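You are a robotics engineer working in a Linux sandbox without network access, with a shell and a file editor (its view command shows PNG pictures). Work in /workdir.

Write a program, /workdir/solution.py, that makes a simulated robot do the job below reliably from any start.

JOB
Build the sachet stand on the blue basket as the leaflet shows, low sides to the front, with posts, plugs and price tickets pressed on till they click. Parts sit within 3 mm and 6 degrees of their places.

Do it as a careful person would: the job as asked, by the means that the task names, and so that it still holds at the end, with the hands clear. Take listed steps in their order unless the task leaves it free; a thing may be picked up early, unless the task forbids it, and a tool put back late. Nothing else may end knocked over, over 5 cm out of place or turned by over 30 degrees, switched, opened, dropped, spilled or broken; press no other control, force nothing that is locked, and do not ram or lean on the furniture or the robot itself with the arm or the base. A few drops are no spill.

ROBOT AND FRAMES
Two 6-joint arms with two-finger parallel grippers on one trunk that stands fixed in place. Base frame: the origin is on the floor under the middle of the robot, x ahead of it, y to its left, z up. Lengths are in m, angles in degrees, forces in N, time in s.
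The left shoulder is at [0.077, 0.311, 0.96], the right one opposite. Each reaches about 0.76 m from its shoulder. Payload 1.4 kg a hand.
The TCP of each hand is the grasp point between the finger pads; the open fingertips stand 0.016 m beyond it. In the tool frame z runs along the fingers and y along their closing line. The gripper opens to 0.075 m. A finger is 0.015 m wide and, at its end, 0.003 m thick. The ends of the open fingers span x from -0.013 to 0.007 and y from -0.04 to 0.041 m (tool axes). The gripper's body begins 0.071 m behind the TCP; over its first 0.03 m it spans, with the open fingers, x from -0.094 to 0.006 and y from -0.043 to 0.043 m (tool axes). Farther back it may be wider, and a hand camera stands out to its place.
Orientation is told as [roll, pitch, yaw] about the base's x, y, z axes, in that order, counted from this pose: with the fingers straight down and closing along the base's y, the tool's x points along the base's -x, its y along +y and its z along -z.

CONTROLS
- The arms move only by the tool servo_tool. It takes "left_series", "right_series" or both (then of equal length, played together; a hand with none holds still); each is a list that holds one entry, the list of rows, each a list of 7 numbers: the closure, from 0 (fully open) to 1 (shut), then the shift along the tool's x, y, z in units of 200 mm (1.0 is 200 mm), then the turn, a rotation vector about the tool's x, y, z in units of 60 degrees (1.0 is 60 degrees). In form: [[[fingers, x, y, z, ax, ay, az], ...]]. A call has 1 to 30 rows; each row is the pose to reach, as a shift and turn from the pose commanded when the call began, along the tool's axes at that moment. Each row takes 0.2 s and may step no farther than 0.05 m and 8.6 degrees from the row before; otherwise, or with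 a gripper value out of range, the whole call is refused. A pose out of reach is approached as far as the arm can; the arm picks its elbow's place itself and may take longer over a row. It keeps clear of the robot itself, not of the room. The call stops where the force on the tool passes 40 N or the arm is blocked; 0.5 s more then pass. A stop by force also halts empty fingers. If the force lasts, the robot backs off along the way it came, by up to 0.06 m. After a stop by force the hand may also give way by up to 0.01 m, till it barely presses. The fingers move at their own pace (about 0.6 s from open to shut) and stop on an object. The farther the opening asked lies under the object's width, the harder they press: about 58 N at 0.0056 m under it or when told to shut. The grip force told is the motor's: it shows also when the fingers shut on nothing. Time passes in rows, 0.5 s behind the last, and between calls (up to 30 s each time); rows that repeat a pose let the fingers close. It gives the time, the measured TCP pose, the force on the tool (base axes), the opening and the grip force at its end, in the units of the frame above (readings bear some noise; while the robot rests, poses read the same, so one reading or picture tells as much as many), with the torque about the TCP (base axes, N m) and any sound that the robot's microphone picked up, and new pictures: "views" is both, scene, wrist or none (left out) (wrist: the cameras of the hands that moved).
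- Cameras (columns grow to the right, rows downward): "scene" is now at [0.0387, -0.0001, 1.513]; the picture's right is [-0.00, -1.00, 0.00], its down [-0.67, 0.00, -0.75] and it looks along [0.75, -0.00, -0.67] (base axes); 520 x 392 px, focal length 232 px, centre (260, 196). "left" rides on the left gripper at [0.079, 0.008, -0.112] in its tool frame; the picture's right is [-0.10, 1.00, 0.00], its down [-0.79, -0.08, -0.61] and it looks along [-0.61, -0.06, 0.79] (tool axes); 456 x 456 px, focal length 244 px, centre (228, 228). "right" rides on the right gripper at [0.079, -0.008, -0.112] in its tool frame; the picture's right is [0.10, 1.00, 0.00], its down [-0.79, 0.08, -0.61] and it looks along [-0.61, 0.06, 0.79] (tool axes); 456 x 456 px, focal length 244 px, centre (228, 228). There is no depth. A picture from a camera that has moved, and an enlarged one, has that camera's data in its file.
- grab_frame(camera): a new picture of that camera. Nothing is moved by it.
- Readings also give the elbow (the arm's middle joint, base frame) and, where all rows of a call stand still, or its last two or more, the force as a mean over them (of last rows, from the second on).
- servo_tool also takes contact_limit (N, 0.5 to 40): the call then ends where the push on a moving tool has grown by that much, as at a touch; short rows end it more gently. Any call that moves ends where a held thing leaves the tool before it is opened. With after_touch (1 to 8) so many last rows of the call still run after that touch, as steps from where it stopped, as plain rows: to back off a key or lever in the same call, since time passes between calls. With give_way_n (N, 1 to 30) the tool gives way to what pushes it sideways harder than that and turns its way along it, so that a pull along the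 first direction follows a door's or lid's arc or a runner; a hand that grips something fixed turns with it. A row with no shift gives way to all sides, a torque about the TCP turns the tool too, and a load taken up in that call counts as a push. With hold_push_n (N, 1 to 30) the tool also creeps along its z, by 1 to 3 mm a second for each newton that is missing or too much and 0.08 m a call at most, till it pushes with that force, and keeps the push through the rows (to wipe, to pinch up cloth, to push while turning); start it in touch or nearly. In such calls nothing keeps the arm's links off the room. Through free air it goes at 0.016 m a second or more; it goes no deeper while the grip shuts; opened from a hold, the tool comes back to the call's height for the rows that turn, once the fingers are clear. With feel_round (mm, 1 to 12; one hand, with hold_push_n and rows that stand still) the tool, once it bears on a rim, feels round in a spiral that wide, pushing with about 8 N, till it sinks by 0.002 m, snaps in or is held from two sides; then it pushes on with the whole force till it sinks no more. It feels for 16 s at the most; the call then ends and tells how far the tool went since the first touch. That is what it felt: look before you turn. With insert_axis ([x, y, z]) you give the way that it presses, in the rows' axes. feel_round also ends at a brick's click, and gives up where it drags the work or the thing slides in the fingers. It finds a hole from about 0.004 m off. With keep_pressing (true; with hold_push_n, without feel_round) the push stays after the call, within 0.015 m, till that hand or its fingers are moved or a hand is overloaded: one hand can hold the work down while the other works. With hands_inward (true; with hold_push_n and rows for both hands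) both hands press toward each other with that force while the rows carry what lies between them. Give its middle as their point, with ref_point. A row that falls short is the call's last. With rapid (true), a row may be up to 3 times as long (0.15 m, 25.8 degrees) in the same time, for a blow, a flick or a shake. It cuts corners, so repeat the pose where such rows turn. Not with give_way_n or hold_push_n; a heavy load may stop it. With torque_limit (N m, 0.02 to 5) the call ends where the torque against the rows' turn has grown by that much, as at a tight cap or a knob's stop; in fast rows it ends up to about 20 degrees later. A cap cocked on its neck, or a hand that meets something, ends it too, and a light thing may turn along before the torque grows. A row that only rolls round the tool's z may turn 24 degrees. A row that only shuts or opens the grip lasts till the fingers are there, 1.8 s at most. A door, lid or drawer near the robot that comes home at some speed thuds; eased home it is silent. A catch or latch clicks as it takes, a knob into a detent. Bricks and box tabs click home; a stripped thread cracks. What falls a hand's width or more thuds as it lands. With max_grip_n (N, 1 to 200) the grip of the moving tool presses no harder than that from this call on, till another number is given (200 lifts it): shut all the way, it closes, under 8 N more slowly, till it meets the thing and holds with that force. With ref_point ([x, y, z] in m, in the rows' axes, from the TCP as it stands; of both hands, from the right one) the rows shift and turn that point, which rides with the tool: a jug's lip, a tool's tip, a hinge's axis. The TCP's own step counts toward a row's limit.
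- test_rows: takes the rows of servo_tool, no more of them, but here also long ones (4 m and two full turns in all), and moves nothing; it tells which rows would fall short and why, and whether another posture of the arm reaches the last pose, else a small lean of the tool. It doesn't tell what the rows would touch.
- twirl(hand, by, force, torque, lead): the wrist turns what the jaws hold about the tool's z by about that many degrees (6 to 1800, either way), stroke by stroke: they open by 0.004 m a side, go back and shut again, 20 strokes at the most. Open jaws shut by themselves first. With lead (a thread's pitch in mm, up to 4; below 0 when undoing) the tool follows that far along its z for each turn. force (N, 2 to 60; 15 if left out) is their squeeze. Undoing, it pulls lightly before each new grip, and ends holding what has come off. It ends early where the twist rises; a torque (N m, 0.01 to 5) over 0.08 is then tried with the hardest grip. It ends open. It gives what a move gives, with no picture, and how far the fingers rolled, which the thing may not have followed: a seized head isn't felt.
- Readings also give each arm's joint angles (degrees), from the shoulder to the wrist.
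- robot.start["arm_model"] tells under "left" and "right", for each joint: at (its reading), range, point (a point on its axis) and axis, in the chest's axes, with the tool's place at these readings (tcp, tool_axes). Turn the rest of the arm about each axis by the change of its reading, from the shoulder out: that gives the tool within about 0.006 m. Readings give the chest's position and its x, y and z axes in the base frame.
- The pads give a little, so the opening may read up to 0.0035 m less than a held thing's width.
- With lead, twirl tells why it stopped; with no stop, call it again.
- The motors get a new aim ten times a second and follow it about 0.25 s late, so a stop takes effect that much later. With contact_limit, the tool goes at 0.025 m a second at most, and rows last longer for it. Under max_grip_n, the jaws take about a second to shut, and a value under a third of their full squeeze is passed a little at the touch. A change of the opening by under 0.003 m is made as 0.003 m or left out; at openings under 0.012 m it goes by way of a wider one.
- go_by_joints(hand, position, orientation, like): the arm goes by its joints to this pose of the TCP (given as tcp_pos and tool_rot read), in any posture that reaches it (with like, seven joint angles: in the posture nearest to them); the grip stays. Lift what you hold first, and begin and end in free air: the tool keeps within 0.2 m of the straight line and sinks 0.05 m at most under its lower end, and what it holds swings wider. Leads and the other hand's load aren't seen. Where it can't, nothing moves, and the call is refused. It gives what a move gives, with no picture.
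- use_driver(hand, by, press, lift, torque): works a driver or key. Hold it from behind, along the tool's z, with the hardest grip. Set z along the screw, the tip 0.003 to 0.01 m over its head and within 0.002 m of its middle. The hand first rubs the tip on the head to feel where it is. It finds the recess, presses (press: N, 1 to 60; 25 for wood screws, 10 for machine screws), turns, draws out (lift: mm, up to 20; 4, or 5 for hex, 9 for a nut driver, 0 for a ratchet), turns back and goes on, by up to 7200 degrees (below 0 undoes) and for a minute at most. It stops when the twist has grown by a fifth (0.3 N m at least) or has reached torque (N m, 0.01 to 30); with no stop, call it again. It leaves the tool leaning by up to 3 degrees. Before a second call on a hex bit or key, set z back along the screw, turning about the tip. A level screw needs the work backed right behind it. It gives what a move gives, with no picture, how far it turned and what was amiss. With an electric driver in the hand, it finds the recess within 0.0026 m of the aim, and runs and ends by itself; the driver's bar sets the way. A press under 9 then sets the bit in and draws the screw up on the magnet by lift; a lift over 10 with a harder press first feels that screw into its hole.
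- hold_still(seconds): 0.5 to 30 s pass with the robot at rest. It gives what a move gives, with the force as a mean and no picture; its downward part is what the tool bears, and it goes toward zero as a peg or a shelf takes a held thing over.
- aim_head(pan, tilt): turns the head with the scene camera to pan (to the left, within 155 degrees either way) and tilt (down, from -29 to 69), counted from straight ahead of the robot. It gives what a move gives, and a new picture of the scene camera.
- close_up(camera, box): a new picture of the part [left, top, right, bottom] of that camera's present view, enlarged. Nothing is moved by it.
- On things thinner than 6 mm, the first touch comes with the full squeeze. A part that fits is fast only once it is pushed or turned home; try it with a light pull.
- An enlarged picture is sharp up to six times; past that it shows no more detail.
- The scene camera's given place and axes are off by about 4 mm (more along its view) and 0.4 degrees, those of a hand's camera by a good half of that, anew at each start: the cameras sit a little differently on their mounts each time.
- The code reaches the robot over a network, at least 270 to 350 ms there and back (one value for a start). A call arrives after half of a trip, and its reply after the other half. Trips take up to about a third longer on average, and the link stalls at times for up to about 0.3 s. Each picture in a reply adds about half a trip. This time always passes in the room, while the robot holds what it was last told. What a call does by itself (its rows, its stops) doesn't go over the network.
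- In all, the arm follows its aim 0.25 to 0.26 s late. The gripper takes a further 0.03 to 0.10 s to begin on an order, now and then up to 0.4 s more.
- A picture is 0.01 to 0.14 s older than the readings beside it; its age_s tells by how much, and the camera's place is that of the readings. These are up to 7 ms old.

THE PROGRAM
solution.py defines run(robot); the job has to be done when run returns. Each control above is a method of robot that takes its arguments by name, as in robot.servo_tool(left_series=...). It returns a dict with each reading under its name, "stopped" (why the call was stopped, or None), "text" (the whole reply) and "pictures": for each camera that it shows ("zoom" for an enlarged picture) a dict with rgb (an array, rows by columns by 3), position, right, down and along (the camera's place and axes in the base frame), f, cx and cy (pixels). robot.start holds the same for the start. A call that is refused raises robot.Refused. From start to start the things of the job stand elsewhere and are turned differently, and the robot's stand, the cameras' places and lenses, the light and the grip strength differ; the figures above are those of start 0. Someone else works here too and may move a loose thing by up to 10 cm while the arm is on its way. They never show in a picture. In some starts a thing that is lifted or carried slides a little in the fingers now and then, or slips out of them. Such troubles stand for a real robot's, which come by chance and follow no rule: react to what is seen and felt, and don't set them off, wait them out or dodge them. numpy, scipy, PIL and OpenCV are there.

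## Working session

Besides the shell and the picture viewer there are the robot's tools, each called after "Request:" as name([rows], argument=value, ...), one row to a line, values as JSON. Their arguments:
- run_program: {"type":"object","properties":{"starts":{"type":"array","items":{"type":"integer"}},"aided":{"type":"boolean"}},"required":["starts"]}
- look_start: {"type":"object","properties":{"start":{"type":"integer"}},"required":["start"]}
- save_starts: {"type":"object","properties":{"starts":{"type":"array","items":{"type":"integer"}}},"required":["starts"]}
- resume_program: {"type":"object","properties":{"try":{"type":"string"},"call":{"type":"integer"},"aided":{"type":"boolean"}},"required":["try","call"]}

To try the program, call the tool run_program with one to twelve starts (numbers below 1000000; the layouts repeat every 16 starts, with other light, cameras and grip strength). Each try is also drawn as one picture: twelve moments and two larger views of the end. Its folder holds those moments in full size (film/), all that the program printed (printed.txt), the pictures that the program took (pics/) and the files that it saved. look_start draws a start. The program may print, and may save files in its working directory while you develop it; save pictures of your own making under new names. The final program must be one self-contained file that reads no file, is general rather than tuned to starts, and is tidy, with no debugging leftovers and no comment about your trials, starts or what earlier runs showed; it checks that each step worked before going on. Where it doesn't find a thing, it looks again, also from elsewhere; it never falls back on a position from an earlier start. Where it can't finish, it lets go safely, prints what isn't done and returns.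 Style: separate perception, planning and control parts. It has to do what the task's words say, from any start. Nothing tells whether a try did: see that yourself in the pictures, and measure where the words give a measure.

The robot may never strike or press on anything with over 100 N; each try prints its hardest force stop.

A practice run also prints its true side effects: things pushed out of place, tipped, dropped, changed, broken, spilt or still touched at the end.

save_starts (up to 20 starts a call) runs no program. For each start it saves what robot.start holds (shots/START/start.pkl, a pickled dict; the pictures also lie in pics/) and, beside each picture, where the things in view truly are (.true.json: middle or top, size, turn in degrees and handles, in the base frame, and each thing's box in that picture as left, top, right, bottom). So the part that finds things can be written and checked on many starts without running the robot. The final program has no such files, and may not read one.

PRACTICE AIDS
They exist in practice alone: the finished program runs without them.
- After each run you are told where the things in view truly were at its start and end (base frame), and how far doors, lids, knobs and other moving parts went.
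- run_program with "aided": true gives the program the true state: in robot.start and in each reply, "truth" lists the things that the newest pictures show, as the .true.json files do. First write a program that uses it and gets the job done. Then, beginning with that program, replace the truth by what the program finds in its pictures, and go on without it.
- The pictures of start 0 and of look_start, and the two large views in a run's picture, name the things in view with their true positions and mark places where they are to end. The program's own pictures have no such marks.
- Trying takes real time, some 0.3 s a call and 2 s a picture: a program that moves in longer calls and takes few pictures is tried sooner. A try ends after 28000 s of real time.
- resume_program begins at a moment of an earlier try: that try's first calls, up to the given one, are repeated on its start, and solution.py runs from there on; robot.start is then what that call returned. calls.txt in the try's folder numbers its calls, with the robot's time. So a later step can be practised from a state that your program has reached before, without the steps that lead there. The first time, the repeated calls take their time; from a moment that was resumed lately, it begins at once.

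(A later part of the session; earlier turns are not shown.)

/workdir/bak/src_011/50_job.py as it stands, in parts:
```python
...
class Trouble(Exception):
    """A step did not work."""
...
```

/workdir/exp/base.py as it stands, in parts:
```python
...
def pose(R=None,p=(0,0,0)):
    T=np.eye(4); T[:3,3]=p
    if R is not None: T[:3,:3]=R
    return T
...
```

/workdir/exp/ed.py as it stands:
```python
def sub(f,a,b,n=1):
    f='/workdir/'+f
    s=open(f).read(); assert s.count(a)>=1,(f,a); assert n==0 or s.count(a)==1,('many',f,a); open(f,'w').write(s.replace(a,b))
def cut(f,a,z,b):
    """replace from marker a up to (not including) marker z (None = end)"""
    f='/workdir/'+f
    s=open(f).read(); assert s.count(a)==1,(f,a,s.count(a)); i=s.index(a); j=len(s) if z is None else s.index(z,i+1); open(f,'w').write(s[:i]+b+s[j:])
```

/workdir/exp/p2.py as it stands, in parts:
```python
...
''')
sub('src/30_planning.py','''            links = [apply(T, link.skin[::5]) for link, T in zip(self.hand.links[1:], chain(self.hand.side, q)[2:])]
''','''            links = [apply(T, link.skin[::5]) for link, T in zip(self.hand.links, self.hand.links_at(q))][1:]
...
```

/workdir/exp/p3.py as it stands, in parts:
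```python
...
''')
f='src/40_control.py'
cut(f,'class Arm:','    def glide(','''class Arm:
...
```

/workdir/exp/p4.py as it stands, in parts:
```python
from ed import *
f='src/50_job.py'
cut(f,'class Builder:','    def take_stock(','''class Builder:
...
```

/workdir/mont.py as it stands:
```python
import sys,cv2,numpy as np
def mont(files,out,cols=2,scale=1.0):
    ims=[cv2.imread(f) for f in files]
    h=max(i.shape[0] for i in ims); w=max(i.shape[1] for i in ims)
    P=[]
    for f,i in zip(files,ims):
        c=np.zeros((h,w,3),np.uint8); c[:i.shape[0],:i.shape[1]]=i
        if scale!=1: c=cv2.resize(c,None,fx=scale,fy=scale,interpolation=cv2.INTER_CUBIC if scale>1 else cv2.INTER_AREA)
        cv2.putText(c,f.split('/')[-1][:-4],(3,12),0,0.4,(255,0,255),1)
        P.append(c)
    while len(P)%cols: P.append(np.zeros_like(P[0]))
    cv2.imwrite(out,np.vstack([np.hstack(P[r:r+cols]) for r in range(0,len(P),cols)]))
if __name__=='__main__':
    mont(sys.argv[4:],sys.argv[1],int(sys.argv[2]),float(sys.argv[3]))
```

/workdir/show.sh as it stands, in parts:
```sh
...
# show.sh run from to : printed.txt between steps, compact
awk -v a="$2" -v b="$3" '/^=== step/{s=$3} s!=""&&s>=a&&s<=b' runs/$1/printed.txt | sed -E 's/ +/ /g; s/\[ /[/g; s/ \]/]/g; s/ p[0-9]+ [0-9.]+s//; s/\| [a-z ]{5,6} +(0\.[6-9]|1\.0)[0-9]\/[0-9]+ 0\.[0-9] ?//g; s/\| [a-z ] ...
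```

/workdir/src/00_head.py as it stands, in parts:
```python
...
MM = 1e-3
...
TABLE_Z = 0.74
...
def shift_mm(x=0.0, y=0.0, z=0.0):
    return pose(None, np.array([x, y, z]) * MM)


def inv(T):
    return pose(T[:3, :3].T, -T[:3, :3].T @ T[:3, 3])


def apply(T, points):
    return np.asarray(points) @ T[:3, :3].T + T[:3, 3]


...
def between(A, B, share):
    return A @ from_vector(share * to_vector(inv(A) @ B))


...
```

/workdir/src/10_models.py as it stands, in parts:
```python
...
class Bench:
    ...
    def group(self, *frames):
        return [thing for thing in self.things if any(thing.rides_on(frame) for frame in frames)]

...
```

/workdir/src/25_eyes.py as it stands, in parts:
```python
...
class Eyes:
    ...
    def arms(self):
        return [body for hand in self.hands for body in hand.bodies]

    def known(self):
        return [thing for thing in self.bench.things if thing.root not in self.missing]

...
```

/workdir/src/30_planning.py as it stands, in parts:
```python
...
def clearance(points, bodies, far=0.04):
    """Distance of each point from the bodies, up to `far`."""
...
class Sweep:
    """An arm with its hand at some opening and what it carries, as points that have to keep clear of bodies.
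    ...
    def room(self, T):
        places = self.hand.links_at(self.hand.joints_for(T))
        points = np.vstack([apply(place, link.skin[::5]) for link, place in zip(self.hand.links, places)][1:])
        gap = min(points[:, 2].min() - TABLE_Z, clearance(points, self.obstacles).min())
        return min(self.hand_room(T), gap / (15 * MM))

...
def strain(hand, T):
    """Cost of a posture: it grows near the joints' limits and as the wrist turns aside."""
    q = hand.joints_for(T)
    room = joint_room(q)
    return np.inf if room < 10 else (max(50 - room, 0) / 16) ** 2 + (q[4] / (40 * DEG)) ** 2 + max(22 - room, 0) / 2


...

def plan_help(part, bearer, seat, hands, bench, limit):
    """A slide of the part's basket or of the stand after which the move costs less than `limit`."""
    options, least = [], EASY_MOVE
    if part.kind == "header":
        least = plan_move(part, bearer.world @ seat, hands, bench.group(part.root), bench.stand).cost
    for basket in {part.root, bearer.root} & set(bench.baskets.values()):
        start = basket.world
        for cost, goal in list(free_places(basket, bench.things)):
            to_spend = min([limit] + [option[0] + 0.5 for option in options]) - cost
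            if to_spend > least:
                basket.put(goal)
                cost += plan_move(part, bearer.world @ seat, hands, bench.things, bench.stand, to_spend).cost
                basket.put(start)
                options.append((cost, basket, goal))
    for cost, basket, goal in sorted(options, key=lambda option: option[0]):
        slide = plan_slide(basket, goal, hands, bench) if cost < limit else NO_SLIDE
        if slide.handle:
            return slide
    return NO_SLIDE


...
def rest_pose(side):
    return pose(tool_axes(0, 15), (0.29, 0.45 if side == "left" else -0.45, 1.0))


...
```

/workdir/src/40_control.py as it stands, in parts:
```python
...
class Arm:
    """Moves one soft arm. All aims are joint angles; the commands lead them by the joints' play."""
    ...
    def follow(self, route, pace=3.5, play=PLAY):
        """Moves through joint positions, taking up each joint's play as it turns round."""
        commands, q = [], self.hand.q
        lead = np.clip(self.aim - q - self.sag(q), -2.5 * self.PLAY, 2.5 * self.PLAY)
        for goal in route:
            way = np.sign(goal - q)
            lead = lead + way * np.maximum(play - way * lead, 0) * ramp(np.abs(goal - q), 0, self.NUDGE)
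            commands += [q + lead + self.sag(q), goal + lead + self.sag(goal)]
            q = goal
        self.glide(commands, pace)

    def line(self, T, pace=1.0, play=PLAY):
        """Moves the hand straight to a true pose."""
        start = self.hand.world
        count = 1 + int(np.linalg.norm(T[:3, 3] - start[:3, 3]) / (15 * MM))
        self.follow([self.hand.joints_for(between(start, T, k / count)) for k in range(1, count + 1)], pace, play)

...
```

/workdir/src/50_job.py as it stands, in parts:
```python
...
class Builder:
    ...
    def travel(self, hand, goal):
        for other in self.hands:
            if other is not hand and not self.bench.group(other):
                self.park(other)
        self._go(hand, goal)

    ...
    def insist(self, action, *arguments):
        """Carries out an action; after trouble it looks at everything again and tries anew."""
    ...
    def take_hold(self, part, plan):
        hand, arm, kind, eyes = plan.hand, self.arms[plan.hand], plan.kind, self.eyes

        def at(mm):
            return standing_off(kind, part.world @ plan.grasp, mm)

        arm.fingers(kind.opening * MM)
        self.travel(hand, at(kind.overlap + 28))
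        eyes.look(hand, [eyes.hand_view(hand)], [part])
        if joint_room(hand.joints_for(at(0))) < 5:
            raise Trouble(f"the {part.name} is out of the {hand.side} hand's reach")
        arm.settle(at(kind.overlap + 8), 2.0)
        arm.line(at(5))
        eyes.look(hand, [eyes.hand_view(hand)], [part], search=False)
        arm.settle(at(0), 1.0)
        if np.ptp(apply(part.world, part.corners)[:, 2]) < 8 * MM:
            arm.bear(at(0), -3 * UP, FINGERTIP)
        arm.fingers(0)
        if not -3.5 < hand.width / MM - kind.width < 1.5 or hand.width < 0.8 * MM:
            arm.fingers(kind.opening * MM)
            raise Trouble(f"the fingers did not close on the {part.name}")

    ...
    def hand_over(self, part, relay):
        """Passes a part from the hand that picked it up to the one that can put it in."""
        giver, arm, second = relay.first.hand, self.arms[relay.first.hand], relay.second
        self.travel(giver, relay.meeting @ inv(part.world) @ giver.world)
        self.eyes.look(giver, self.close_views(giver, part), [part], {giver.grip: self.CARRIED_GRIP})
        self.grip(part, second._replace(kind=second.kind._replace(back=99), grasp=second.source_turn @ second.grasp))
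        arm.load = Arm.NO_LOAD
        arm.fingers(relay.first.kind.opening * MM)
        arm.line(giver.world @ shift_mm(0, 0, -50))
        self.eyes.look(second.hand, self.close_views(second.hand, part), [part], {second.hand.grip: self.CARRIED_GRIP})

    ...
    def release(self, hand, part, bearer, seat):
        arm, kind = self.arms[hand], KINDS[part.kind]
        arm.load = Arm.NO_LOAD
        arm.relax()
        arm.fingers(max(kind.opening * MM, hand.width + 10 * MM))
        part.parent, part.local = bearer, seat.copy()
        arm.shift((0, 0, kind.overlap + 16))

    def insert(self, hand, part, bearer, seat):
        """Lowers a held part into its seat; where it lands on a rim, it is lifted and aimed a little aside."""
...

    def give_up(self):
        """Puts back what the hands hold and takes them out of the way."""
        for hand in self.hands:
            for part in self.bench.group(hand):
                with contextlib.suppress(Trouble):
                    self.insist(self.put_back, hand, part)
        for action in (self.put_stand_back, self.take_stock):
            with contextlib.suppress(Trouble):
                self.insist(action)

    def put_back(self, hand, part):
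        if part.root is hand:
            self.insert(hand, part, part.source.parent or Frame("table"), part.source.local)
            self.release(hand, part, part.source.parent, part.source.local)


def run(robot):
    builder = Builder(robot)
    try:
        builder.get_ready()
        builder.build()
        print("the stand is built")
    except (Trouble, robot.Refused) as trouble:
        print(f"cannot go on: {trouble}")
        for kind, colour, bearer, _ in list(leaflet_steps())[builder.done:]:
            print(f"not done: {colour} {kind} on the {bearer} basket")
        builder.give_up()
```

```bash
cd /workdir && f() { sed -n "$2,$3p" runs/$1/printed.txt | sed -E 's/ +/ /g; s/\[ /[/g; s/ \]/]/g; s/ p[0-9]+ [0-9.]+s//; s/\| [a-z ]{5,6} +(0\.[6-9]|1\.0)[0-9]\/[0-9]+ 0\.[0-9] ?//g; s/\| [a-z ]{5,6} +0.00\/0 0.0 ?//g; s/-0\.([] ])/0\1/g; s/\.([] ])/\1/g; s/,//g' | cut -c1-230; }; f 021_start6 42 165
```

```text
=== step 0 blue ticket call 47 time 136.0 cpu 41
 fit031 c56 0.91/476 | right [0.2 -0.1 -0.1][0 -0.1 0] | red ba 0.96/28 1.0 
 fit032 c59 0.96/442 | right [0.3 -0.6 -1.2][0.2 0.1 0.1] 
 recognise c60 True 3 views [507 -125 769] -> [542 -105 751] lean 91 None
 fit033 c60 0.76/180 
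 hold right blue ticket tilt 90 hd -130 [-11 7 17] w 34 q [23 59 68 34 6 13]
 fit034 c63 0.87/408 | right [0.5 0.5 2][0 0.2 0] 
 settle 3 [2.1 0.1 1.7] [0.2 -0.2 0.2]
 fit035 c68 0.84/361 | right [-0.1 0.3 -0.2][0 0 0] 
 settle 4 [-1.3 -0.4 0.6] [-0.1 0.2 0.2]
 width 0.0332
 fit036 c74 0.88/332 | right [0.1 0 0.2][-0.1 0 0.1] | grip [-0.2 -0.1 -0.4][-0.4 -0.1 0.1] 0.88/33
 fit037 c80 0.91/1053 | right [-0.1 -0.1 0.1][0 0.1 -0.1] | grip [1.3 0.1 -1.7][0.3 -0.6 -0.8] 0.73/131
 fit038 c85 0.85/554 | right [0.7 -0.1 -0.8][0.2 0 -0.1] | grip [-1.4 0 1.7][-0.7 1.2 0.6] 0.59/188
 fit039 c85 0.81/562 | right [-3.5 -0.1 -5.6][-0.1 0.5 0.3] | grip [-1.5 0 1.7][-0.8 1.3 0.5] 0.51/191
 fit040 c85 0.84/550 | right [1 0.3 -1.5][0.2 0 -0.1] | grip [-1.6 0.1 2.1][-0.7 1.2 0.6] 0.55/184
 hold left blue ticket tilt 36 hd 180 [5 0 35] w 38 q [-27 -10 113 8 40 26]
 fit041 c89 0.78/32 | left [3.3 -1.1 -0.3][-0.1 0.2 0.1] | right [0 0 0][0 0 0]
 settle 2 [1 -1.6 1.4] [0.2 -0.2 0]
 fit042 c93 0.89/38 | left [-0.1 -0.2 0.5][-0.1 0.1 0.3] | right [0 -0.1 0.1][0 0 0]
 settle 4 [-0.6 -0.1 1.4] [-0.1 -0.3 0.2]
 width 0.037
 fit043 c103 0.90/448 | left [0.2 -0.2 1.3][0 0.4 -0.2] | grip [2.3 -0.2 -1.2][0.5 -0.9 -0.3] 0.86/210
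 fit044 c109 0.87/450 | left [1.5 3.1 -0.6][-0.7 0.5 0.2] | grip [-0.2 0 0.3][0.1 0.1 0.1] 0.96/47
 fit045 c114 0.87/1036 | left [0.2 -0.3 -0.2][-0.1 0 -0.2] | grip [-0.1 0 -0.2][0.2 0.6 -0.1] 0.98/197
 settle 19 [-63.8 51.9 -32.5] [-15.6 16 -27.3]
 fit046 c134 0.84/432 | left [-0.1 -0.3 0.5][0 -0.1 0] | grip [0 0 0][0 0.1 0] 0.96/47
 width 0.0373
the blue ticket went down beside its place; looking again
 fit047 c143 0.99/131 
 fit048 c144 0.98/124 
 fit049 c145 0.98/118 
 fit050 c145 0.95/88 
 fit051 c145 0.99/342 
 fit052 c145 0.99/135 | ticket 0.99/135 1.2
 fit053 c146 0.99/216 | divide 0.99/216 1.7
 fit054 c146 0.89/85 
 fit055 c146 0.98/2609 | scene camera [0 0 0][0 0 0] 
 survey: missing []
=== step 0 blue ticket call 146 time 458.1 cpu 75
 fit056 c150 0.57/411 | left [-1 0.3 -0.4][0 -0.1 0.1] | blue b 0.91/64 1.5 | post r 0.04/158 0.2 | divide 0.94/54 1.0 | grip [-0.1 0.1 0.2][0.2 -0.2 0.2] 0.96/46
 fit057 c150 0.54/404 | left [-0.9 -0.2 -0.2][0.1 -0.4 0.1] | blue b 0.71/62 4.1 | post r 0.04/155 0.2 | grip [-0.4 0.2 0.6][0.8 0.2 0.6] 0.91/45
 fit058 c150 0.54/399 | left [-0.6 -0.2 -0.4][0.2 -0.5 0.1] | blue b 0.69/62 4.3 | post r 0.04/151 0.6 | grip [-0.4 0.2 0.5][0.7 0.1 0.6] 0.91/44
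 !! call 151 ['heard: thud thud']
 fit059 c155 0.62/1054 | left [0.8 -0.5 0.3][0.1 0.1 -0.1] | post r 0.01/343 1.2 | grip [0.1 0 -0.3][0 0.3 0] 0.99/198
 fit060 c155 0.62/1054 | left [1.1 -0.4 0][0.2 0.1 -0.1] | post r 0.03/343 2.1 | grip [0.1 0 -0.3][0 0.3 0] 0.99/198
 fit061 c155 0.62/1055 | left [1 -0.4 0.1][0.2 0.1 -0.1] | post r 0.02/344 1.1 | grip [0.1 0 -0.3][0 0.3 0] 0.99/198
 settle 19 [-63.4 48.4 -32.7] [-16.6 15.7 -26.3]
 fit062 c175 0.53/416 | left [0 -0.1 -0.5][0 0 -0.1] | post r 0.00/170 0.1 | grip [0 0 0][0 0 0] 0.91/47
 fit063 c175 0.51/441 | left [0.5 -0.4 -1.1][0.1 -0.2 -0.2] | post r 0.02/194 0.5 | grip [-0.1 0 0.1][0 0 0.1] 0.91/47
 fit064 c175 0.51/442 | left [0.5 -0.4 -1.1][0.1 -0.2 -0.2] | post r 0.02/194 0.5 | grip [-0.1 0 0.1][0 0 0.1] 0.91/47
 width 0.0373
the blue ticket went down beside its place; looking again
 fit065 c183 0.99/131 
 fit066 c184 0.90/124 
 fit067 c185 0.99/118 
 fit068 c185 0.97/88 
 fit069 c185 0.11/313 | post r 0.11/313 13.6
 fit070 c185 0.98/135 | ticket 0.98/135 1.1
 fit071 c186 0.99/216 | divide 0.99/216 1.6
 fit072 c186 0.86/85 
 fit073 c186 0.34/268 | post r 0.34/268 5.2
 fit074 c186 0.34/268 | post r 0.34/268 6.2
 fit075 c186 0.34/268 | post r 0.34/268 7.2
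 fit076 c186 0.34/268 | post r 0.34/268 13.1
 fit077 c186 0.11/313 | post r 0.11/313 13.6
 fit078 c186 0.97/2026 | scene camera [0 0 0][0 0 0] 
 fit079 c189 0.13/315 | post r 0.13/315 12.7
 fit080 c189 0.34/262 | post r 0.34/262 3.2
 fit081 c189 0.34/259 | post r 0.34/259 9.8
 fit082 c189 0.34/261 | post r 0.34/261 9.7
 fit083 c189 0.34/263 | post r 0.34/263 2.3
 fit084 c189 0.13/315 | post r 0.13/315 12.7
 fit085 c189 0.94/236 | scene camera [0 0 0][0 0 0] 
 fit086 c192 0.11/323 | post r 0.11/323 12.0
 fit087 c192 0.33/266 | post r 0.33/266 10.4
 fit088 c192 0.33/267 | post r 0.33/267 2.6
 fit089 c192 0.33/266 | post r 0.33/266 12.3
 fit090 c192 0.34/267 | post r 0.34/267 3.8
 fit091 c192 0.11/323 | post r 0.11/323 12.0
 fit092 c192 0.94/328 | scene camera [0 0 -0.1][0 0 0] | blue b 0.99/96 1.1 | red ba 0.87/95 1.3 | ticket 0.94/97 1.2 
 survey: missing ['post rack']
=== step 0 blue ticket call 193 time 685.6 cpu 114
 fit093 c197 0.93/247 | left [0.6 -0.1 -0.3][0 0.1 0] | blue b 0.98/57 1.1 | ticket 0.86/95 1.4 | grip [-0.2 0 0.4][0 -0.2 0.3] 0.96/45
 fit094 c202 0.90/719 | left [0.1 -0.1 0.1][0 0 0] | ticket 0.89/330 1.0 | grip [0.1 0 -0.3][0 0.2 -0.1] 0.98/199
 settle 19 [-65.3 48.2 -32.6] [-16.2 15.4 -26.3]
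 fit095 c222 0.92/248 | left [-0.1 0 -0.2][0 0 0] | grip [0 0 0][0 0 0] 0.96/47
 width 0.0373
RESULT failed 0 the blue ticket went down beside its place
 fit096 c231 0.99/131 
 fit097 c232 0.89/124 
 fit098 c233 0.98/118 
 fit099 c233 0.97/89 
 fit100 c233 0.12/321 | post r 0.12/321 13.1
 fit101 c233 0.96/135 | ticket 0.96/135 1.0
 fit102 c233 0.99/183 | divide 0.99/183 1.8
 fit103 c233 0.87/85 
 fit104 c233 0.34/267 | post r 0.34/267 9.6
 fit105 c233 0.34/268 | post r 0.34/268 2.0
 fit106 c233 0.34/268 | post r 0.34/268 9.2
 fit107 c233 0.34/267 | post r 0.34/267 11.4
 fit108 c233 0.12/321 | post r 0.12/321 13.1
 fit109 c233 0.95/1480 | scene camera [0 0 0][0 0 0] 
 fit110 c236 0.12/309 | post r 0.12/309 13.0
 fit111 c236 0.35/259 | post r 0.35/259 5.4
 fit112 c236 0.35/259 | post r 0.35/259 9.2
 fit113 c236 0.35/259 | post r 0.35/259 13.5
 fit114 c236 0.35/259 | post r 0.35/259 1.4
 fit115 c236 0.12/309 | post r 0.12/309 13.0
 fit116 c236 0.93/241 | scene camera [0 0 0][0 0 0] 
 fit117 c239 0.09/329 | post r 0.09/329 12.9
 fit118 c239 0.34/267 | post r 0.34/267 17.5
 fit119 c239 0.34/267 | post r 0.34/267 3.4
 fit120 c239 0.34/266 | post r 0.34/266 14.3
 fit121 c239 0.34/267 | post r 0.34/267 2.9
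 fit122 c239 0.09/329 | post r 0.09/329 12.9
 fit123 c239 0.94/325 | scene camera [0 0 0][0 0 0] | blue b 0.99/96 1.1 | red ba 0.86/95 1.3 | ticket 0.94/94 1.0 
 survey: missing ['post rack']
 !! call 243 stopped in row 14 (left hand): the arm was blocked (forearm on something outside); the commanded pose is now the measured one []
 !! call 244 ['heard: thud thud thud thud']
 width 0.0373
stopped in row 14 (left hand): the arm was blocked (forearm on something outside); the commanded pose is now the measured one; looking again
 fit124 c252 0.96/131 | blue b 0.96/131 7.6
 fit125 c253 0.24/123 | red ba 0.24/123 8.1
```

```bash
cd /workdir && f() { sed -n "$2,$3p" runs/$1/printed.txt | sed -E 's/ +/ /g; s/\[ /[/g; s/ \]/]/g; s/ p[0-9]+ [0-9.]+s//; s/\| [a-z ]{5,6} +(0\.[6-9]|1\.0)[0-9]\/[0-9]+ 0\.[0-9] ?//g; s/\| [a-z ]{5,6} +0.00\/0 0.0 ?//g; s/-0\.([] ])/0\1/g; s/\.([] ])/\1/g; s/,//g' | cut -c1-200; }; f 021_start0 111 150; echo ...; f 021_start0 201 233; echo; f 021_start0 434 463
```

```text
=== step 1 white divider call 172 time 477.7 cpu 97
 fit065 c182 0.93/369 | right [-0.6 -0.2 -0.4][0 -0.1 0.1] 
 fit066 c185 0.91/510 | right [0.7 -0.3 -0.6][0 -0.2 0.1] | post r 0.95/120 1.1 
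 recognise c186 True 3 views [525 -296 774] -> [557 -224 787] lean 0 None
 fit067 c186 0.95/141 
 hold right white divider tilt 44 hd 0 [-3 0 48] w 3 q [13 36 108 -7 14 14]
 fit068 c189 0.96/312 | right [0.4 -0.2 0.4][0.1 0.1 -0.1] 
 settle 1 [-0.6 1.4 -0.9] [0.1 0.7 0.1]
 fit069 c192 0.88/389 | right [0.3 0.9 0][-0.2 0 0] 
 settle 2 [0.5 -0.3 -0.9] [-0.2 -0.2 0]
 width 0.004
 fit070 c196 0.72/399 | right [0.2 0 -0.2][0 0 0] | divide 0.65/208 1.1 | grip [-0.4 0.3 -0.5][-0.3 0.1 0.4] 0.43/44
 fit071 c201 0.84/823 | right [-0.2 -0.5 0.1][0.1 0 0] | blue b 1.00/146 1.2 | grip [0.3 -0.2 -2.5][-0.4 3.7 -0.6] 0.60/97
 fit072 c201 0.86/852 | right [-0.2 -0.4 0.1][0.1 0 0] | blue b 1.00/146 1.1 | grip [1.1 1.5 -6.5][-2.7 9.6 -1.8] 0.73/122
 fit073 c201 0.85/851 | right [-0.2 -0.3 0.1][0.1 0 0] | blue b 1.00/146 1.1 | grip [-0.2 1.1 -7.6][-3 8.7 -1.4] 0.67/122
 fit074 c204 0.84/225 | right [0.2 -0.5 1.2][0 0 -0.1] | grip [-0.5 -0.3 -0.3][-1.3 0.4 -3] 0.57/63
 fit075 c204 0.87/247 | right [0.2 -0.5 1.2][0 -0.1 -0.1] | grip [-0.8 -1.3 2.6][-0.1 -4 -2.2] 0.76/86
 fit076 c204 0.87/235 | right [0.2 -0.5 1.2][0 -0.1 -0.1] | grip [-0.7 -0.9 2.2][0.2 -4 -2.6] 0.73/73
 fit077 c207 0.89/644 | right [0.3 0.5 -0.1][0 0.1 -0.1] | post r 0.94/31 1.1 | grip [0 -0.2 0.1][-0.2 -0.1 0.1] 0.65/71
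 fit078 c207 0.89/644 | right [0.4 0.6 0.2][0 0 -0.1] | post r 0.94/31 1.1 | grip [-0.1 -0.3 0.5][-0.2 -0.1 0.2] 0.64/72
 fit079 c207 0.88/641 | right [0.4 0.6 0.2][0 0 -0.1] | post r 0.94/31 1.1 | grip [0 0 0.4][-1 0 0.1] 0.60/68
 seen c207 [-4.6 2.1 38] [-0.5 -0.1 0.3] F 
 settle 10 [0.2 0.3 4.7] [-0.4 -0.4 0.3]
 settle c217 [1.9 0.8 34.2] [-0.5 -0.5 0.1] F [-1.2 -0.9 1.7]
 shift c218 [3.9 2.7 32.8] [-1.1 -0.9 0.1] F [2.3 1.7 3.8]
 shift c219 [4.1 2.5 32.6] [-1 -0.9 0] F [-1.3 -1.1 3.5]
 shift c220 [4.3 2.5 32.5] [-1.1 -0.9 0] F [-1.3 0.0 4.8]
 fit080 c224 0.90/640 | right [-0.6 -0.3 -0.1][0 -0.1 0.1] | blue b 0.94/176 2.5 | grip [0 -0.2 0.3][0 0.1 0.2] 0.76/72
 seen c224 [-1.6 -1 34] [0 -0.3 -0.1] F 
 settle 7 [-0.1 -0.2 2.4] [-0.1 -0.2 0.5]
 settle c231 [0.6 0.2 31.9] [-0.3 -0.4 -0.3] F [-6.9 -4.6 -0.2]
 shift c232 [1.1 0.7 31.5] [-0.5 -0.5 -0.3] F [2.7 2.7 2.8]
 shift c233 [3.1 1.5 30.2] [-0.8 -0.6 -0.2] F [2.9 1.8 4.1]
 shift c234 [2.8 1.6 30.1] [-0.8 -0.6 -0.3] F [-6.6 -3.7 3.1]
 fit081 c238 0.90/588 | right [0.7 -0.3 0.4][0 0.1 0] | blue b 0.97/170 1.8 | grip [0 0 0.1][0 0 0] 0.73/79
 seen c238 [-1.1 -0.3 30.8] [-0.1 -0.1 -0.1] F 
 settle 2 [-0.6 -0.5 -1.5] [-0.2 0 0.1]
 settle c240 [1.8 -0.4 28] [0 -0.2 0.1] F [2.5 2.4 1.9]
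 shift c241 [3.1 0.2 27.5] [-0.5 -0.4 0] F [-6.9 -3.8 3.0]
 shift c242 [3.1 0.3 27.5] [-0.5 -0.4 0] F [1.1 0.9 4.7]
...
=== step 1 white divider call 309 time 785.1 cpu 140
 fit102 c313 0.84/220 | right [0.1 -0.2 0][0 0.1 0] | grip [0 0 0.3][0 0.3 0] 0.65/74
 fit103 c313 0.84/218 | right [-0.2 -0.3 0.2][0 0.1 0] | grip [-0.1 0 0.5][0 0.3 0] 0.65/72
 fit104 c313 0.84/218 | right [-0.2 -0.3 0.2][0 0.1 0] | grip [-0.1 0 0.5][0 0.3 0] 0.65/72
 fit105 c316 0.91/576 | right [-0.4 -0.3 0.3][0 0 -0.1] | grip [0 0 0][-0.1 0 0] 0.71/83
 seen c316 [-6.2 2.1 35.6] [0 -0.2 0.1] F 
 settle 5 [-0.8 -0.4 1.8] [0.1 0.1 -0.2]
 settle c321 [0.6 -0.6 31.3] [0.1 0.2 0.1] F [0.0 1.0 -1.3]
 shift c322 [0.1 -0.9 25.7] [0.1 0.2 0.1] F [-0.2 0.0 1.4]
 shift c323 [1.1 -1.4 23.7] [-0.1 0.3 -0.1] F [1.9 0.8 2.1]
 shift c324 [1.4 -1.2 23.4] [-0.1 0.2 -0.1] F [-2.4 -1.7 2.9]
 bear 6 c325 [2.9 0.1 21.9] [-0.2 0.1 -0.1] F [5.1 1.7 7.3]
 fit106 c329 0.91/571 | right [0.3 0.2 -0.4][0 0.1 0] | grip [0 0 0.3][0 0.1 0] 0.76/88
 seen c329 [0.1 -0.7 29.2] [0.2 0.2 -0.2] F 
 settle 4 [-0.4 0.2 -0.2] [-0.1 0.3 0]
 settle c333 [-0.2 0.2 29.3] [0.3 -0.1 0] F [6.9 4.4 -1.6]
 shift c334 [3.5 1.7 25.8] [-0.6 -0.5 0] F [-6.3 -2.8 1.9]
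 shift c335 [3.9 2.3 25.4] [-0.8 -0.6 0] F [-4.1 -1.4 4.6]
 shift c336 [4.2 2.4 25.6] [-0.9 -0.7 0] F [1.7 0.9 4.6]
 fit107 c340 0.92/557 | right [-0.2 -0.1 0.2][0 0 0.1] | blue b 1.00/163 2.5 | grip [0 0.1 -0.2][0.1 0.4 -0.1] 0.77/73
 seen c340 [-0.1 0.3 37.2] [0.1 0 -0.4] F 
 settle 4 [-0.5 -0.3 2] [-0.3 -0.3 0]
 settle c344 [2.1 -0.1 31.5] [-0.3 -0.2 0.2] F [-0.7 -0.2 -1.1]
 shift c345 [1.2 -0.5 25.5] [-0.3 -0.2 0.3] F [2.4 1.5 2.4]
 shift c346 [3.8 -0.2 25] [-0.9 -0.2 0.3] F [-6.4 -4.8 1.9]
 shift c347 [3.8 -0.4 22.1] [-0.9 -0.1 0.2] F [2.9 0.5 2.8]
 bear 6 c348 [5.1 0.5 21.2] [-1.1 -0.3 0.2] F [0.7 0.0 6.0]
 shift c349 [8.3 2.5 20.8] [-1.8 -0.6 0.2] F [-4.7 -2.1 7.0]
 shift c350 [16.5 7.6 20.9] [-3.6 -1.7 0.5] F [-7.1 -3.9 7.9]
 shift c351 [20.2 10 21.1] [-4.4 -2.2 0.4] F [-6.8 -4.3 7.6]
 width 0.004
 fingers c352 [20.2 10 21.1] [-4.4 -2.2 0.4] F [-6.7 -3.6 6.5]
the white divider sticks on its way in; looking again

 recognise c621 True 3 views [468 89 753] -> [471 90 749] lean 90 None
 fit233 c621 0.96/212 
 hold left blue post tilt 90 hd -117 [-10 0 32] w 18 q [-22 55 75 47 0 -77]
 fit234 c624 0.96/259 | left [0.3 -1 -1.5][0.1 0 0] 
 settle 1 [0.6 0.9 0.7] [0.3 0.5 -0.5]
 fit235 c627 1.00/232 | left [-0.3 0.9 0][0 0.1 -0.1] 
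 settle 2 [0.8 -0.2 -0.3] [-0.1 -0.2 -0.1]
 width 0.0168
 fit236 c631 0.99/215 | left [0.2 -0.4 0][0.1 0 0.1] | grip [0.2 -0.3 -0.3][0.3 0.1 0] 1.00/53
 fit237 c637 0.96/632 | left [-0.8 -1 -0.3][0 0 -0.1] | blue b 1.00/97 1.1 | grip [0.5 0.1 -1.3][-0.4 1.2 -0.3] 0.97/164
 fit238 c641 0.83/786 | left [-0.7 1.1 1.6][-0.3 0.1 -0.2] | divide 0.55/176 0.7 | grip [-0.1 0 0.1][-0.1 -0.1 -0.1] 0.80/165
 hold right blue post tilt 64 hd 180 [4 0 57] w 18 q [44 -19 145 -43 -11 -37]
 fit239 c645 1.00/11 | left [-0.1 0 0][0 0 0] | right [-0.8 0.2 0.1][-0.1 -0.2 0]
 settle 3 [0.2 -0.4 1.8] [0.5 -0.3 -0.1]
 fit240 c650 0.93/15 | left [0 0 0][0 0 0] | right [-0.1 -0.3 -0.1][0.1 0 0.1]
 settle 1 [0.2 0.4 1.5] [0 -0.1 0.1]
 width 0.0168
 fit241 c658 0.91/439 | right [-0.2 1 1][-0.2 -0.1 0.1] | divide 0.00/12 0.5 | grip [-0.7 0.3 1][-0.3 0.2 0.2] 0.81/73
 fit242 c665 0.53/394 | right [2.3 -0.1 -3.3][0.6 0.1 -0.1] | divide 0.14/194 1.5 | grip [-0.3 0 -0.2][0.1 0.7 -0.2] 0.68/41
 fit243 c665 0.53/397 | right [4 0 -3.8][0.5 0 -0.3] | blue b 1.00/39 2.2 | divide 0.15/199 0.6 | grip [-0.4 0 -0.1][0.1 1.3 -0.3] 0.68/40
 fit244 c665 0.53/400 | right [4 0 -3.9][0.5 0.1 -0.3] | blue b 1.00/39 2.2 | divide 0.15/200 0.6 | grip [-0.4 0 -0.1][0.1 1.2 -0.3] 0.68/41
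 fit245 c671 0.51/598 | right [-0.3 -1 0.2][0.1 0.1 -0.2] | divide 0.08/296 0.9 | grip [0 0 0][0 0 0] 0.00/7
 fit246 c671 0.48/606 | right [3.3 0.8 -1.8][0.3 0.4 -0.4] | post r 0.89/125 1.3 | divide 0.07/307 1.8 | grip [0 0 0][0 0 0] 0.00/7
 fit247 c671 0.48/619 | right [7.4 -2.2 -6.6][0.1 0.9 -0.9] | post r 0.88/121 1.1 | divide 0.10/322 1.2 | grip [0 0 0][0 0 0] 0.00/3
 settle 35 [-202.4 -67 -85] [29.5 43 40.4]
 fit248 c707 0.40/334 | right [0.2 0.1 0.3][0 0 0.1] | ticket 0.83/6 1.3 | divide 0.07/193 1.0 | grip [0 0 0][0 0 0] 0.00/9
 fit249 c707 0.43/310 | right [0.2 0.1 0.3][0 0 0.2] | ticket 1.00/6 1.2 | divide 0.07/166 1.1 | grip [0.5 -0.2 0.5][0 0.1 0] 0.08/13
 fit250 c707 0.43/306 | right [0.2 0.2 0.2][0 0 0.2] | ticket 1.00/5 1.2 | divide 0.07/165 1.1 | grip [-0.1 -0.4 0.2][0.1 -0.1 -0.2] 0.10/10
 width 0.0165
the blue post went down beside its place; looking again
```

```bash
cd /workdir && ./py mont.py /tmp/a.png 1 0.7 runs/021_start0/fit067.jpg runs/021_start0/fit073.jpg runs/021_start0/fit081.jpg
```

```text
(no output)
```

View /tmp/a.png

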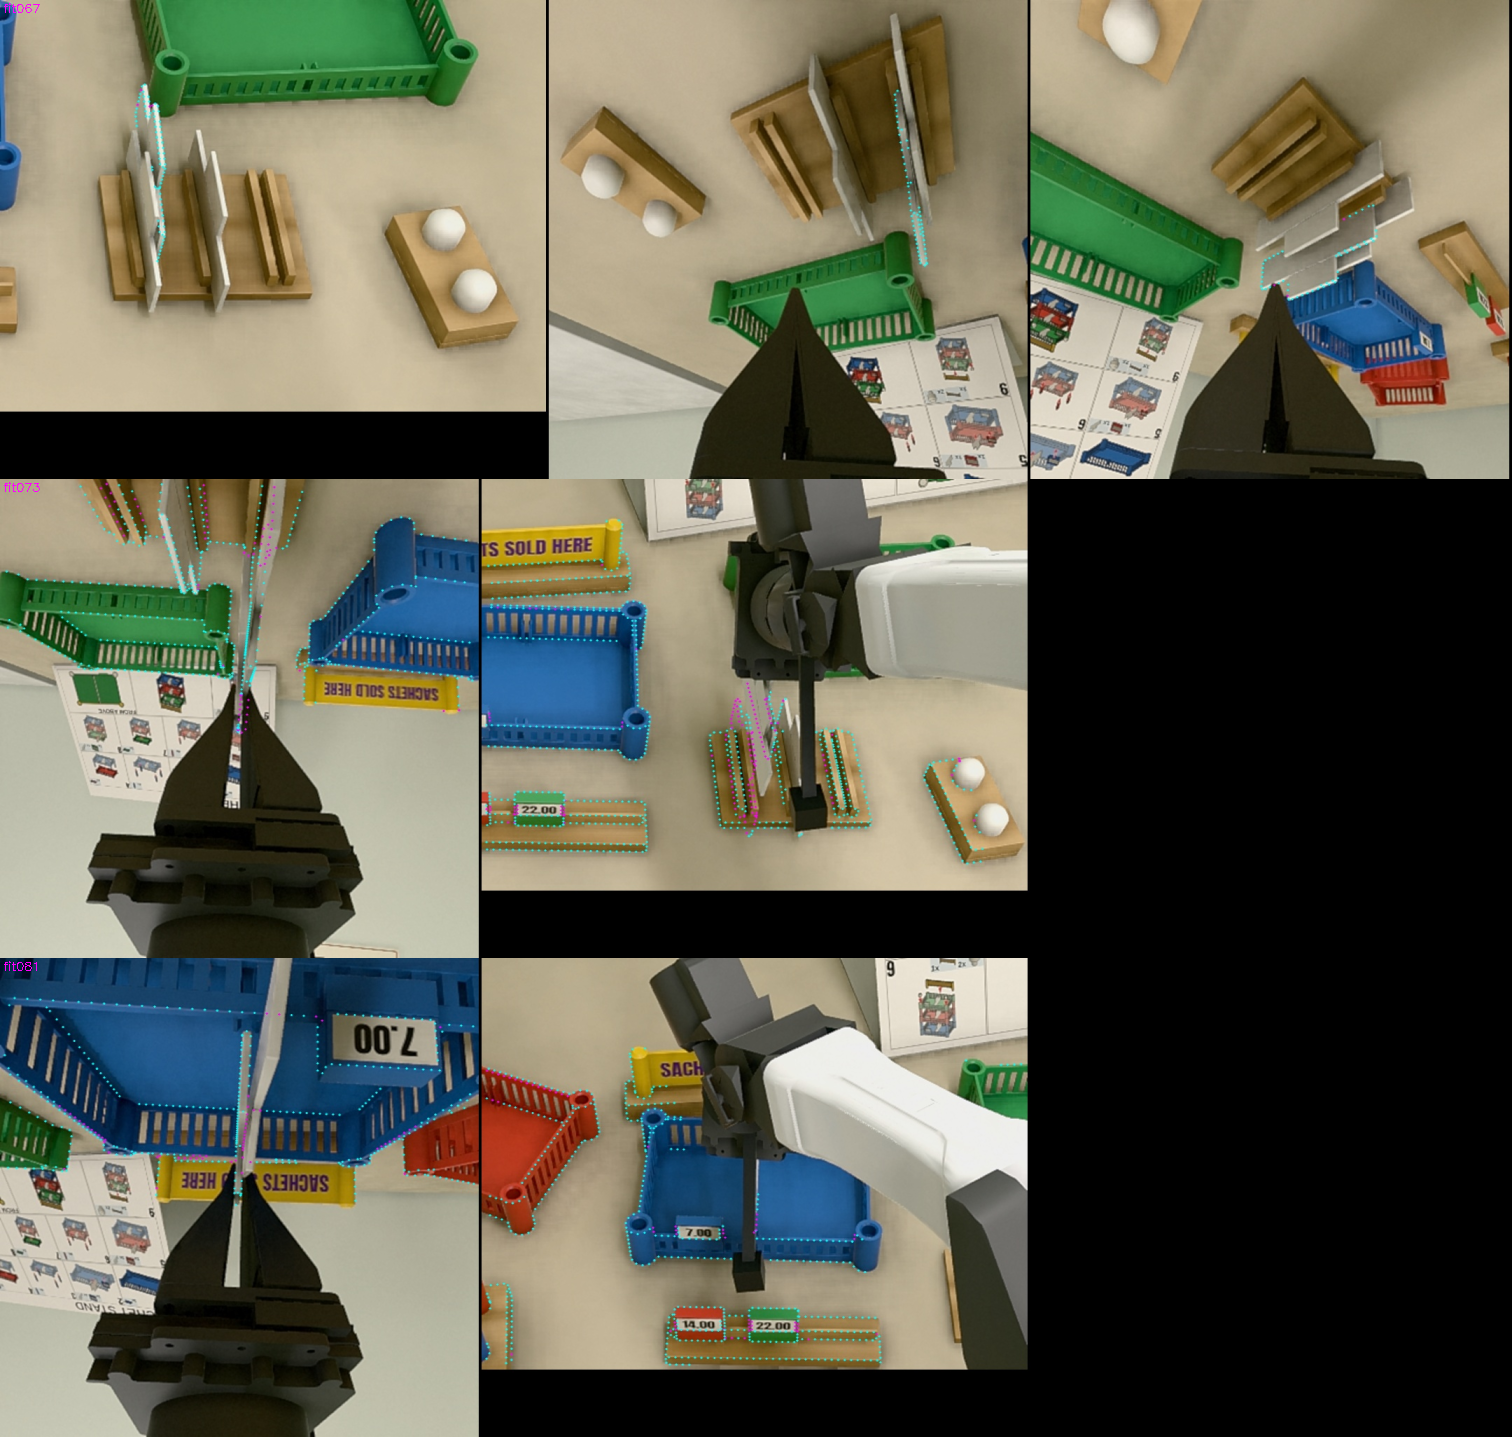

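```bash
cd /workdir && cat exp/ed.py && ls runs/019_start19 | grep -v fit && python3 - <<'E'
import re,glob,collections
d=collections.defaultdict(list)
for f in glob.glob('runs/019*/printed.txt')+glob.glob('runs/018*/printed.txt'):
    last=None
    for l in open(f):
        m=re.match(r'\s+hold (\w+) \w+ (\w+)',l)
        if m: last=m.group(2)
        m=re.match(r'\s+width ([\d.e-]+)',l)
        if m and last: d[last].append(float(m.group(1))*1e3); last=None
for k,v in d.items(): print(k,len(v),min(v),sorted(v)[len(v)//2],sorted(v)[-3:])
E
grep -c "looking again" runs/019*/printed.txt; grep -h "looking again" runs/019*/printed.txt | cut -c1-100 | sort | uniq -c
grep -h "settle [0-9]" runs/019*/printed.txt | awk '{print $2}' | sort -n | uniq -c | tail -8
```

```text
def sub(f,a,b,n=1):
    f='/workdir/'+f
    s=open(f).read(); assert s.count(a)>=1,(f,a); assert n==0 or s.count(a)==1,('many',f,a); open(f,'w').write(s.replace(a,b))
def cut(f,a,z,b):
    """replace from marker a up to (not including) marker z (None = end)"""
    f='/workdir/'+f
    s=open(f).read(); assert s.count(a)==1,(f,a,s.count(a)); i=s.index(a); j=len(s) if z is None else s.index(z,i+1); open(f,'w').write(s[:i]+b+s[j:])
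calls.txt
film.png
log.pkl
printed.txt
snaps.pkl
solution.py
ticket 37 36.8 37.1 [37.199999999999996, 37.199999999999996, 37.199999999999996]
divider 36 1.9 2.0 [2.1, 2.1, 2.1]
post 97 16.5 16.8 [17.1, 17.1, 17.2]
basket 24 2.4 2.5 [2.7, 2.7, 2.7]
pillar 23 16.6 16.8 [17.0, 17.1, 17.1]
header 20 14.1 14.5 [14.7, 14.8, 15.0]
plug 24 20.2 20.400000000000002 [21.0, 21.1, 21.1]
corner 1 21.2 21.2 [21.2]
runs/019_start17/printed.txt:0
runs/019_start18/printed.txt:0
runs/019_start19/printed.txt:0
runs/019_start20/printed.txt:2
runs/019_start21/printed.txt:0
runs/019_start22/printed.txt:0
runs/019_start23/printed.txt:0
runs/019_start24/printed.txt:2
runs/019_start25/printed.txt:0
runs/019_start26/printed.txt:2
runs/019_start27/printed.txt:0
runs/019_start28/printed.txt:1
      3 no hand can take the yellow header; looking again
      1 the blue post did not click; looking again
      1 the red ticket did not click; looking again
      1 the red ticket went down beside its place; looking again
      1 the white plug went down beside its place; looking again
    131 3
     68 4
     44 5
     22 6
     11 7
      6 8
      5 9
      1 11
```

```bash
cd /workdir && grep -nE "looking again" runs/019*/printed.txt | cut -c1-120; for s in 20 24 26 28; do echo "### $s"; grep -nE "looking again|hold |^=== step 1[5-8]" runs/019_start$s/printed.txt | awk '/step 15/{p=1} p' | cut -c1-150; done
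```

```text
runs/019_start20/printed.txt:285:the red ticket did not click; looking again
runs/019_start20/printed.txt:635:the white plug went down beside its place; looking again
runs/019_start24/printed.txt:250:the red ticket went down beside its place; looking again
runs/019_start24/printed.txt:497:no hand can take the yellow header; looking again
runs/019_start26/printed.txt:161:the blue post did not click; looking again
runs/019_start26/printed.txt:512:no hand can take the yellow header; looking again
runs/019_start28/printed.txt:512:no hand can take the yellow header; looking again
### 20
526:=== step 15 white divider call 776 time 1766.3 cpu 183
527:   hold right white divider tilt 56 hd 0 [-4.  0. 47.] q [  5.  28. 140. -47.  -8.  -4.]
564:=== step 16 yellow header call 829 time 1886.4 cpu 193
565:   hold left blue pillar tilt 68 hd 0 [-9.  0.  4.] q [-32.  48. 109. -40. -11.  -6.]
572:   hold right yellow header tilt 68 hd 55 [  -5. -102.   62.] q [  3.  72.  54. -13. -33. -14.]
596:=== step 17 white plug call 885 time 2065.0 cpu 224
597:   hold right white plug tilt 52 hd 0 [-8.  0. 31.] q [-17.  32. 133. -40.  -1.   0.]
635:the white plug went down beside its place; looking again
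644:=== step 17 white plug call 965 time 2310.7 cpu 239
666:=== step 18 white plug call 987 time 2368.8 cpu 242
667:   hold right white plug tilt 32 hd 0 [-5.  0. 33.] q [-16.  27. 123.  -6.  -1.   1.]
695:   hold left blue pillar tilt 68 hd 0 [-9.  0.  4.] q [-25.  45. 116. -44.  -0.  -2.]
### 24
465:=== step 15 white divider call 647 time 1570.2 cpu 174
466:   hold right white divider tilt 52 hd 0 [-4.  0. 47.] q [ 13.  25. 141. -36.  12.  17.]
487:=== step 16 yellow header call 688 time 1679.2 cpu 179
488:   hold left blue pillar tilt 68 hd 0 [-9.  0.  4.] q [-29.  45. 116. -49.  -5.  -2.]
497:no hand can take the yellow header; looking again
506:=== step 16 yellow header call 717 time 1803.5 cpu 227
507:   hold left blue pillar tilt 68 hd 0 [-9.  0.  4.] q [-32.  45. 115. -49.   3.   1.]
514:   hold left yellow header tilt 72 hd -50 [ -6. 103.  61.] q [-14.  82.  37.  -8.  33.  12.]
554:=== step 17 white plug call 772 time 1973.6 cpu 262
555:   hold right white plug tilt 40 hd 0 [-6.  0. 33.] q [-15.  30. 126. -16.   2.  10.]
584:=== step 18 white plug call 810 time 2068.6 cpu 267
585:   hold right white plug tilt 40 hd 0 [-6.  0. 33.] q [-14.  35. 116. -11.  -4.   3.]
614:   hold right blue pillar tilt 68 hd 0 [-9.  0.  4.] q [ 36.  45. 115. -45.  25.  17.]
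### 26
474:=== step 15 white divider call 684 time 1582.8 cpu 165
475:   hold right white divider tilt 52 hd 0 [-4.  0. 47.] q [ 11.  22. 144. -40.   9.  11.]
504:=== step 16 yellow header call 737 time 1707.0 cpu 171
505:   hold left blue pillar tilt 68 hd 0 [-9.  0.  4.] q [-32.  47. 109. -43. -12.  -3.]
512:no hand can take the yellow header; looking again
521:=== step 16 yellow header call 765 time 1830.6 cpu 214
522:   hold left blue pillar tilt 68 hd 0 [-9.  0.  4.] q [-40.  51. 101. -38. -11.  -3.]
529:   hold left yellow header tilt 74 hd -60 [ -4. 101.  60.] q [-23.  88.  27.  -8.   7.   4.]
580:=== step 17 white plug call 855 time 2059.8 cpu 243
581:   hold right white plug tilt 32 hd 0 [-5.  0. 33.] q [-16.  26. 126.  -6.  -1.   3.]
612:=== step 18 white plug call 900 time 2169.2 cpu 251
613:   hold right white plug tilt 36 hd 0 [-6.  0. 33.] q [-13.  31. 120.  -9.   0.   5.]
642:   hold right blue pillar tilt 64 hd 0 [-9.  0.  4.] q [ 31.  35. 129. -49.  17.  12.]
### 28
445:=== step 15 white divider call 642 time 1472.0 cpu 165
446:   hold left blue pillar tilt 68 hd 0 [-9.  0.  4.] q [-34.  44. 116. -47. -20.  -7.]
455:   hold right white divider tilt 64 hd 0 [-4.  0. 46.] q [ 16.  40. 128. -46.  18.  13.]
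504:=== step 16 yellow header call 728 time 1692.9 cpu 186
505:   hold right blue pillar tilt 68 hd 0 [-9.  0.  4.] q [ 13.  42. 124. -48. -19.  -3.]
512:no hand can take the yellow header; looking again
521:=== step 16 yellow header call 752 time 1766.7 cpu 201
522:   hold left blue pillar tilt 68 hd 0 [-9.  0.  4.] q [-31.  44. 115. -47. -20.  -7.]
531:   hold right yellow header tilt 74 hd 10 [-15. -98.  63.] q [  7.  88.  28.  -6. -10.   2.]
560:=== step 17 white plug call 816 time 1947.5 cpu 221
561:   hold right white plug tilt 48 hd 0 [-7.  0. 32.] q [ -9.  36. 121. -21.   4.   8.]
591:=== step 18 white plug call 862 time 2056.9 cpu 227
592:   hold right white plug tilt 40 hd 0 [-6.  0. 33.] q [-10.  31. 124. -10.  -4.  -0.]
```

```bash
cd /workdir && cat > /tmp/e1.py <<'E'
import sys; sys.path.insert(0,'exp')
from ed import *
J='src/50_job.py'
sub(J,"if not -3.5 < hand.width / MM - kind.width < 1.5 or","if not -3.5 < hand.width / MM - kind.width < 0.5 or")
sub(J,"self.travel(giver, relay.meeting @ inv(part.world) @ giver.world)","self.travel(giver, relay.meeting @ inv(part.world) @ giver.world)")
sub(J,"""grasp=second.source_turn @ second.grasp))
        arm.load = Arm.NO_LOAD
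""","""grasp=second.source_turn @ second.grasp))
        part.local, arm.load = part.local @ second.source_turn, Arm.NO_LOAD
""")
cut(J,"    def give_up(self):","\n\ndef run(robot):",'''    def give_up(self):
        """Puts down what the hands hold and takes them out of the way."""
        for hand in self.hands:
            for part in self.bench.group(hand):
                with contextlib.suppress(Trouble):
                    self.insist(self.put_down, hand, part)
        for action in (self.put_stand_back, self.take_stock):
            with contextlib.suppress(Trouble):
                self.insist(action)

    def put_down(self, hand, part):
        """Returns a held part to its rack or, where that fails, sets it on a free spot of the table."""
        arm, rack, place = self.arms[hand], part.source.parent, part.source.local
        if part.root is not hand:
            return
        if rack and not self.setbacks:
            self.insert(hand, part, rack, place)
        else:
            others = [thing for thing in self.eyes.known() if thing is not part]
            goal = free_spot(Sweep(hand, hand.width, others, [part]))
            self.travel(hand, shift_mm(0, 0, 70) @ goal)
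            arm.line(goal, 0.6)
            rack, place = None, part.world
        self.release(hand, part, rack, place)
''')
sub('src/30_planning.py','''def plan_help(part''','''def free_spot(sweep):
    """The nearest pose, leaning no more than now, at which a hand or what it holds all but touches the bare table."""
    hand, options = sweep.hand, []
    for share, x, y in itertools.product((0, 0.5, 1), range(420, 721, 30), range(-540, 541, 30)):
        T = pose(between(hand.world, rest_pose(hand.side), share)[:3, :3], (x * MM, y * MM, 0))
        T[2, 3] = TABLE_Z + MM - apply(T, sweep.points)[:, 2].min()
        options.append((share + np.linalg.norm((T - hand.world)[:3, 3]), T))
    for _, T in sorted(options, key=lambda option: option[0]):
        if strain(hand, T) < 12 and clearance(apply(T, sweep.points), sweep.obstacles).min() > 12 * MM:
            if sweep.room(shift_mm(0, 0, 70) @ T) > 1:
                return T
    raise Trouble("there is no free spot on the table")


def plan_help(part''')
sub('src/40_control.py','''        commands, q = [], self.hand.q
''','''        if min(map(joint_room, route)) < -5:
            raise Trouble(f"the {self.side} arm cannot take the posture that is needed")
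        commands, q = [], self.hand.q
''')
E
./py /tmp/e1.py; cat build.py; cat exp/t58.py
```

```text
"""build.py [extra files]: concatenates src/*.py (+ dev hooks + extras) into solution.py; 'final' = src only"""
import glob,sys
a=sys.argv[1:]
s=''.join(open(f).read() for f in sorted(glob.glob('/workdir/src/*.py'))).rstrip()+'\n'
if a!=['final']:
    for f in a+['/workdir/dev.py']: s+='\n\n'+open(f).read()
open('/workdir/solution.py','w').write(s); print(len(s.splitlines()),'lines')
from off import *
R=Run('019_start19'); rng=np.random.default_rng(int(sys.argv[1]))
steps=list(S.leaflet_steps())
for n in map(int,sys.argv[2:]):
    b=R.builder('step%d'%n); kind,colour,bearer,at=steps[n]
    part=min([t for t in b.bench.things if (t.kind,t.colour)==(kind,colour) and not t.rides_on(b.bench.stand)],key=lambda p:p.world[1,3])
    p0=part.world[:3,3]; part.parent=None; others=[t for t in b.bench.things if t is not part]
    side={'post':[S.turn('x',90)],'plug':[S.turn('x',90),S.turn('x',180)],'ticket':[S.turn('y',90)],'divider':[S.turn('x',90)],'header':[S.turn('y',90),S.turn('y',-90)]}[kind]
    while 1:
        yaw=rng.uniform(0,360) if kind not in('divider','header') else rng.normal()*20+180*rng.integers(2)*(kind=='divider')
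        Rm=S.turn('z',yaw)@side[rng.integers(len(side))]; c=p0+rng.normal(size=3)*.06
        T=S.pose(Rm,c-Rm@part.ball[0]); T[2,3]+=S.TABLE_Z-S.apply(T,part.corners)[:,2].min(); part.local=T
        if c[0]>.41 and S.clearance(S.apply(T,part.skin),others).min()>.002: break
    seat=b.bench.baskets[bearer].world@S.shift_mm(*at); t=time.time()
    plan=S.plan_move(part,seat,b.hands,b.bench.things,b.bench.stand); t1=time.time()
    r=S.plan_relay(part,seat,b.hands,b.bench.things)
    print(n,kind,c[:2],'yaw %.0f lean %.0f gap %.0f'%(yaw,S.lean_of(T),1e3*S.clearance(S.apply(T,part.skin),others).min()),'direct %.1f'%plan.cost,'%.0fs %.0fs'%(t1-t,time.time()-t1),
      r and ('%s %.1f w%.0f %.1f'%(r.first.hand.side,r.first.cost,r.first.kind.width,r.second.cost),np.round(r.first.hand.joints_for(r.meeting@r.first.grasp)/S.DEG).tolist(),np.round(r.second.hand.joints_for(r.meeting@r.second.source_turn@r.second.grasp)/S.DEG).tolist()),flush=True)
```

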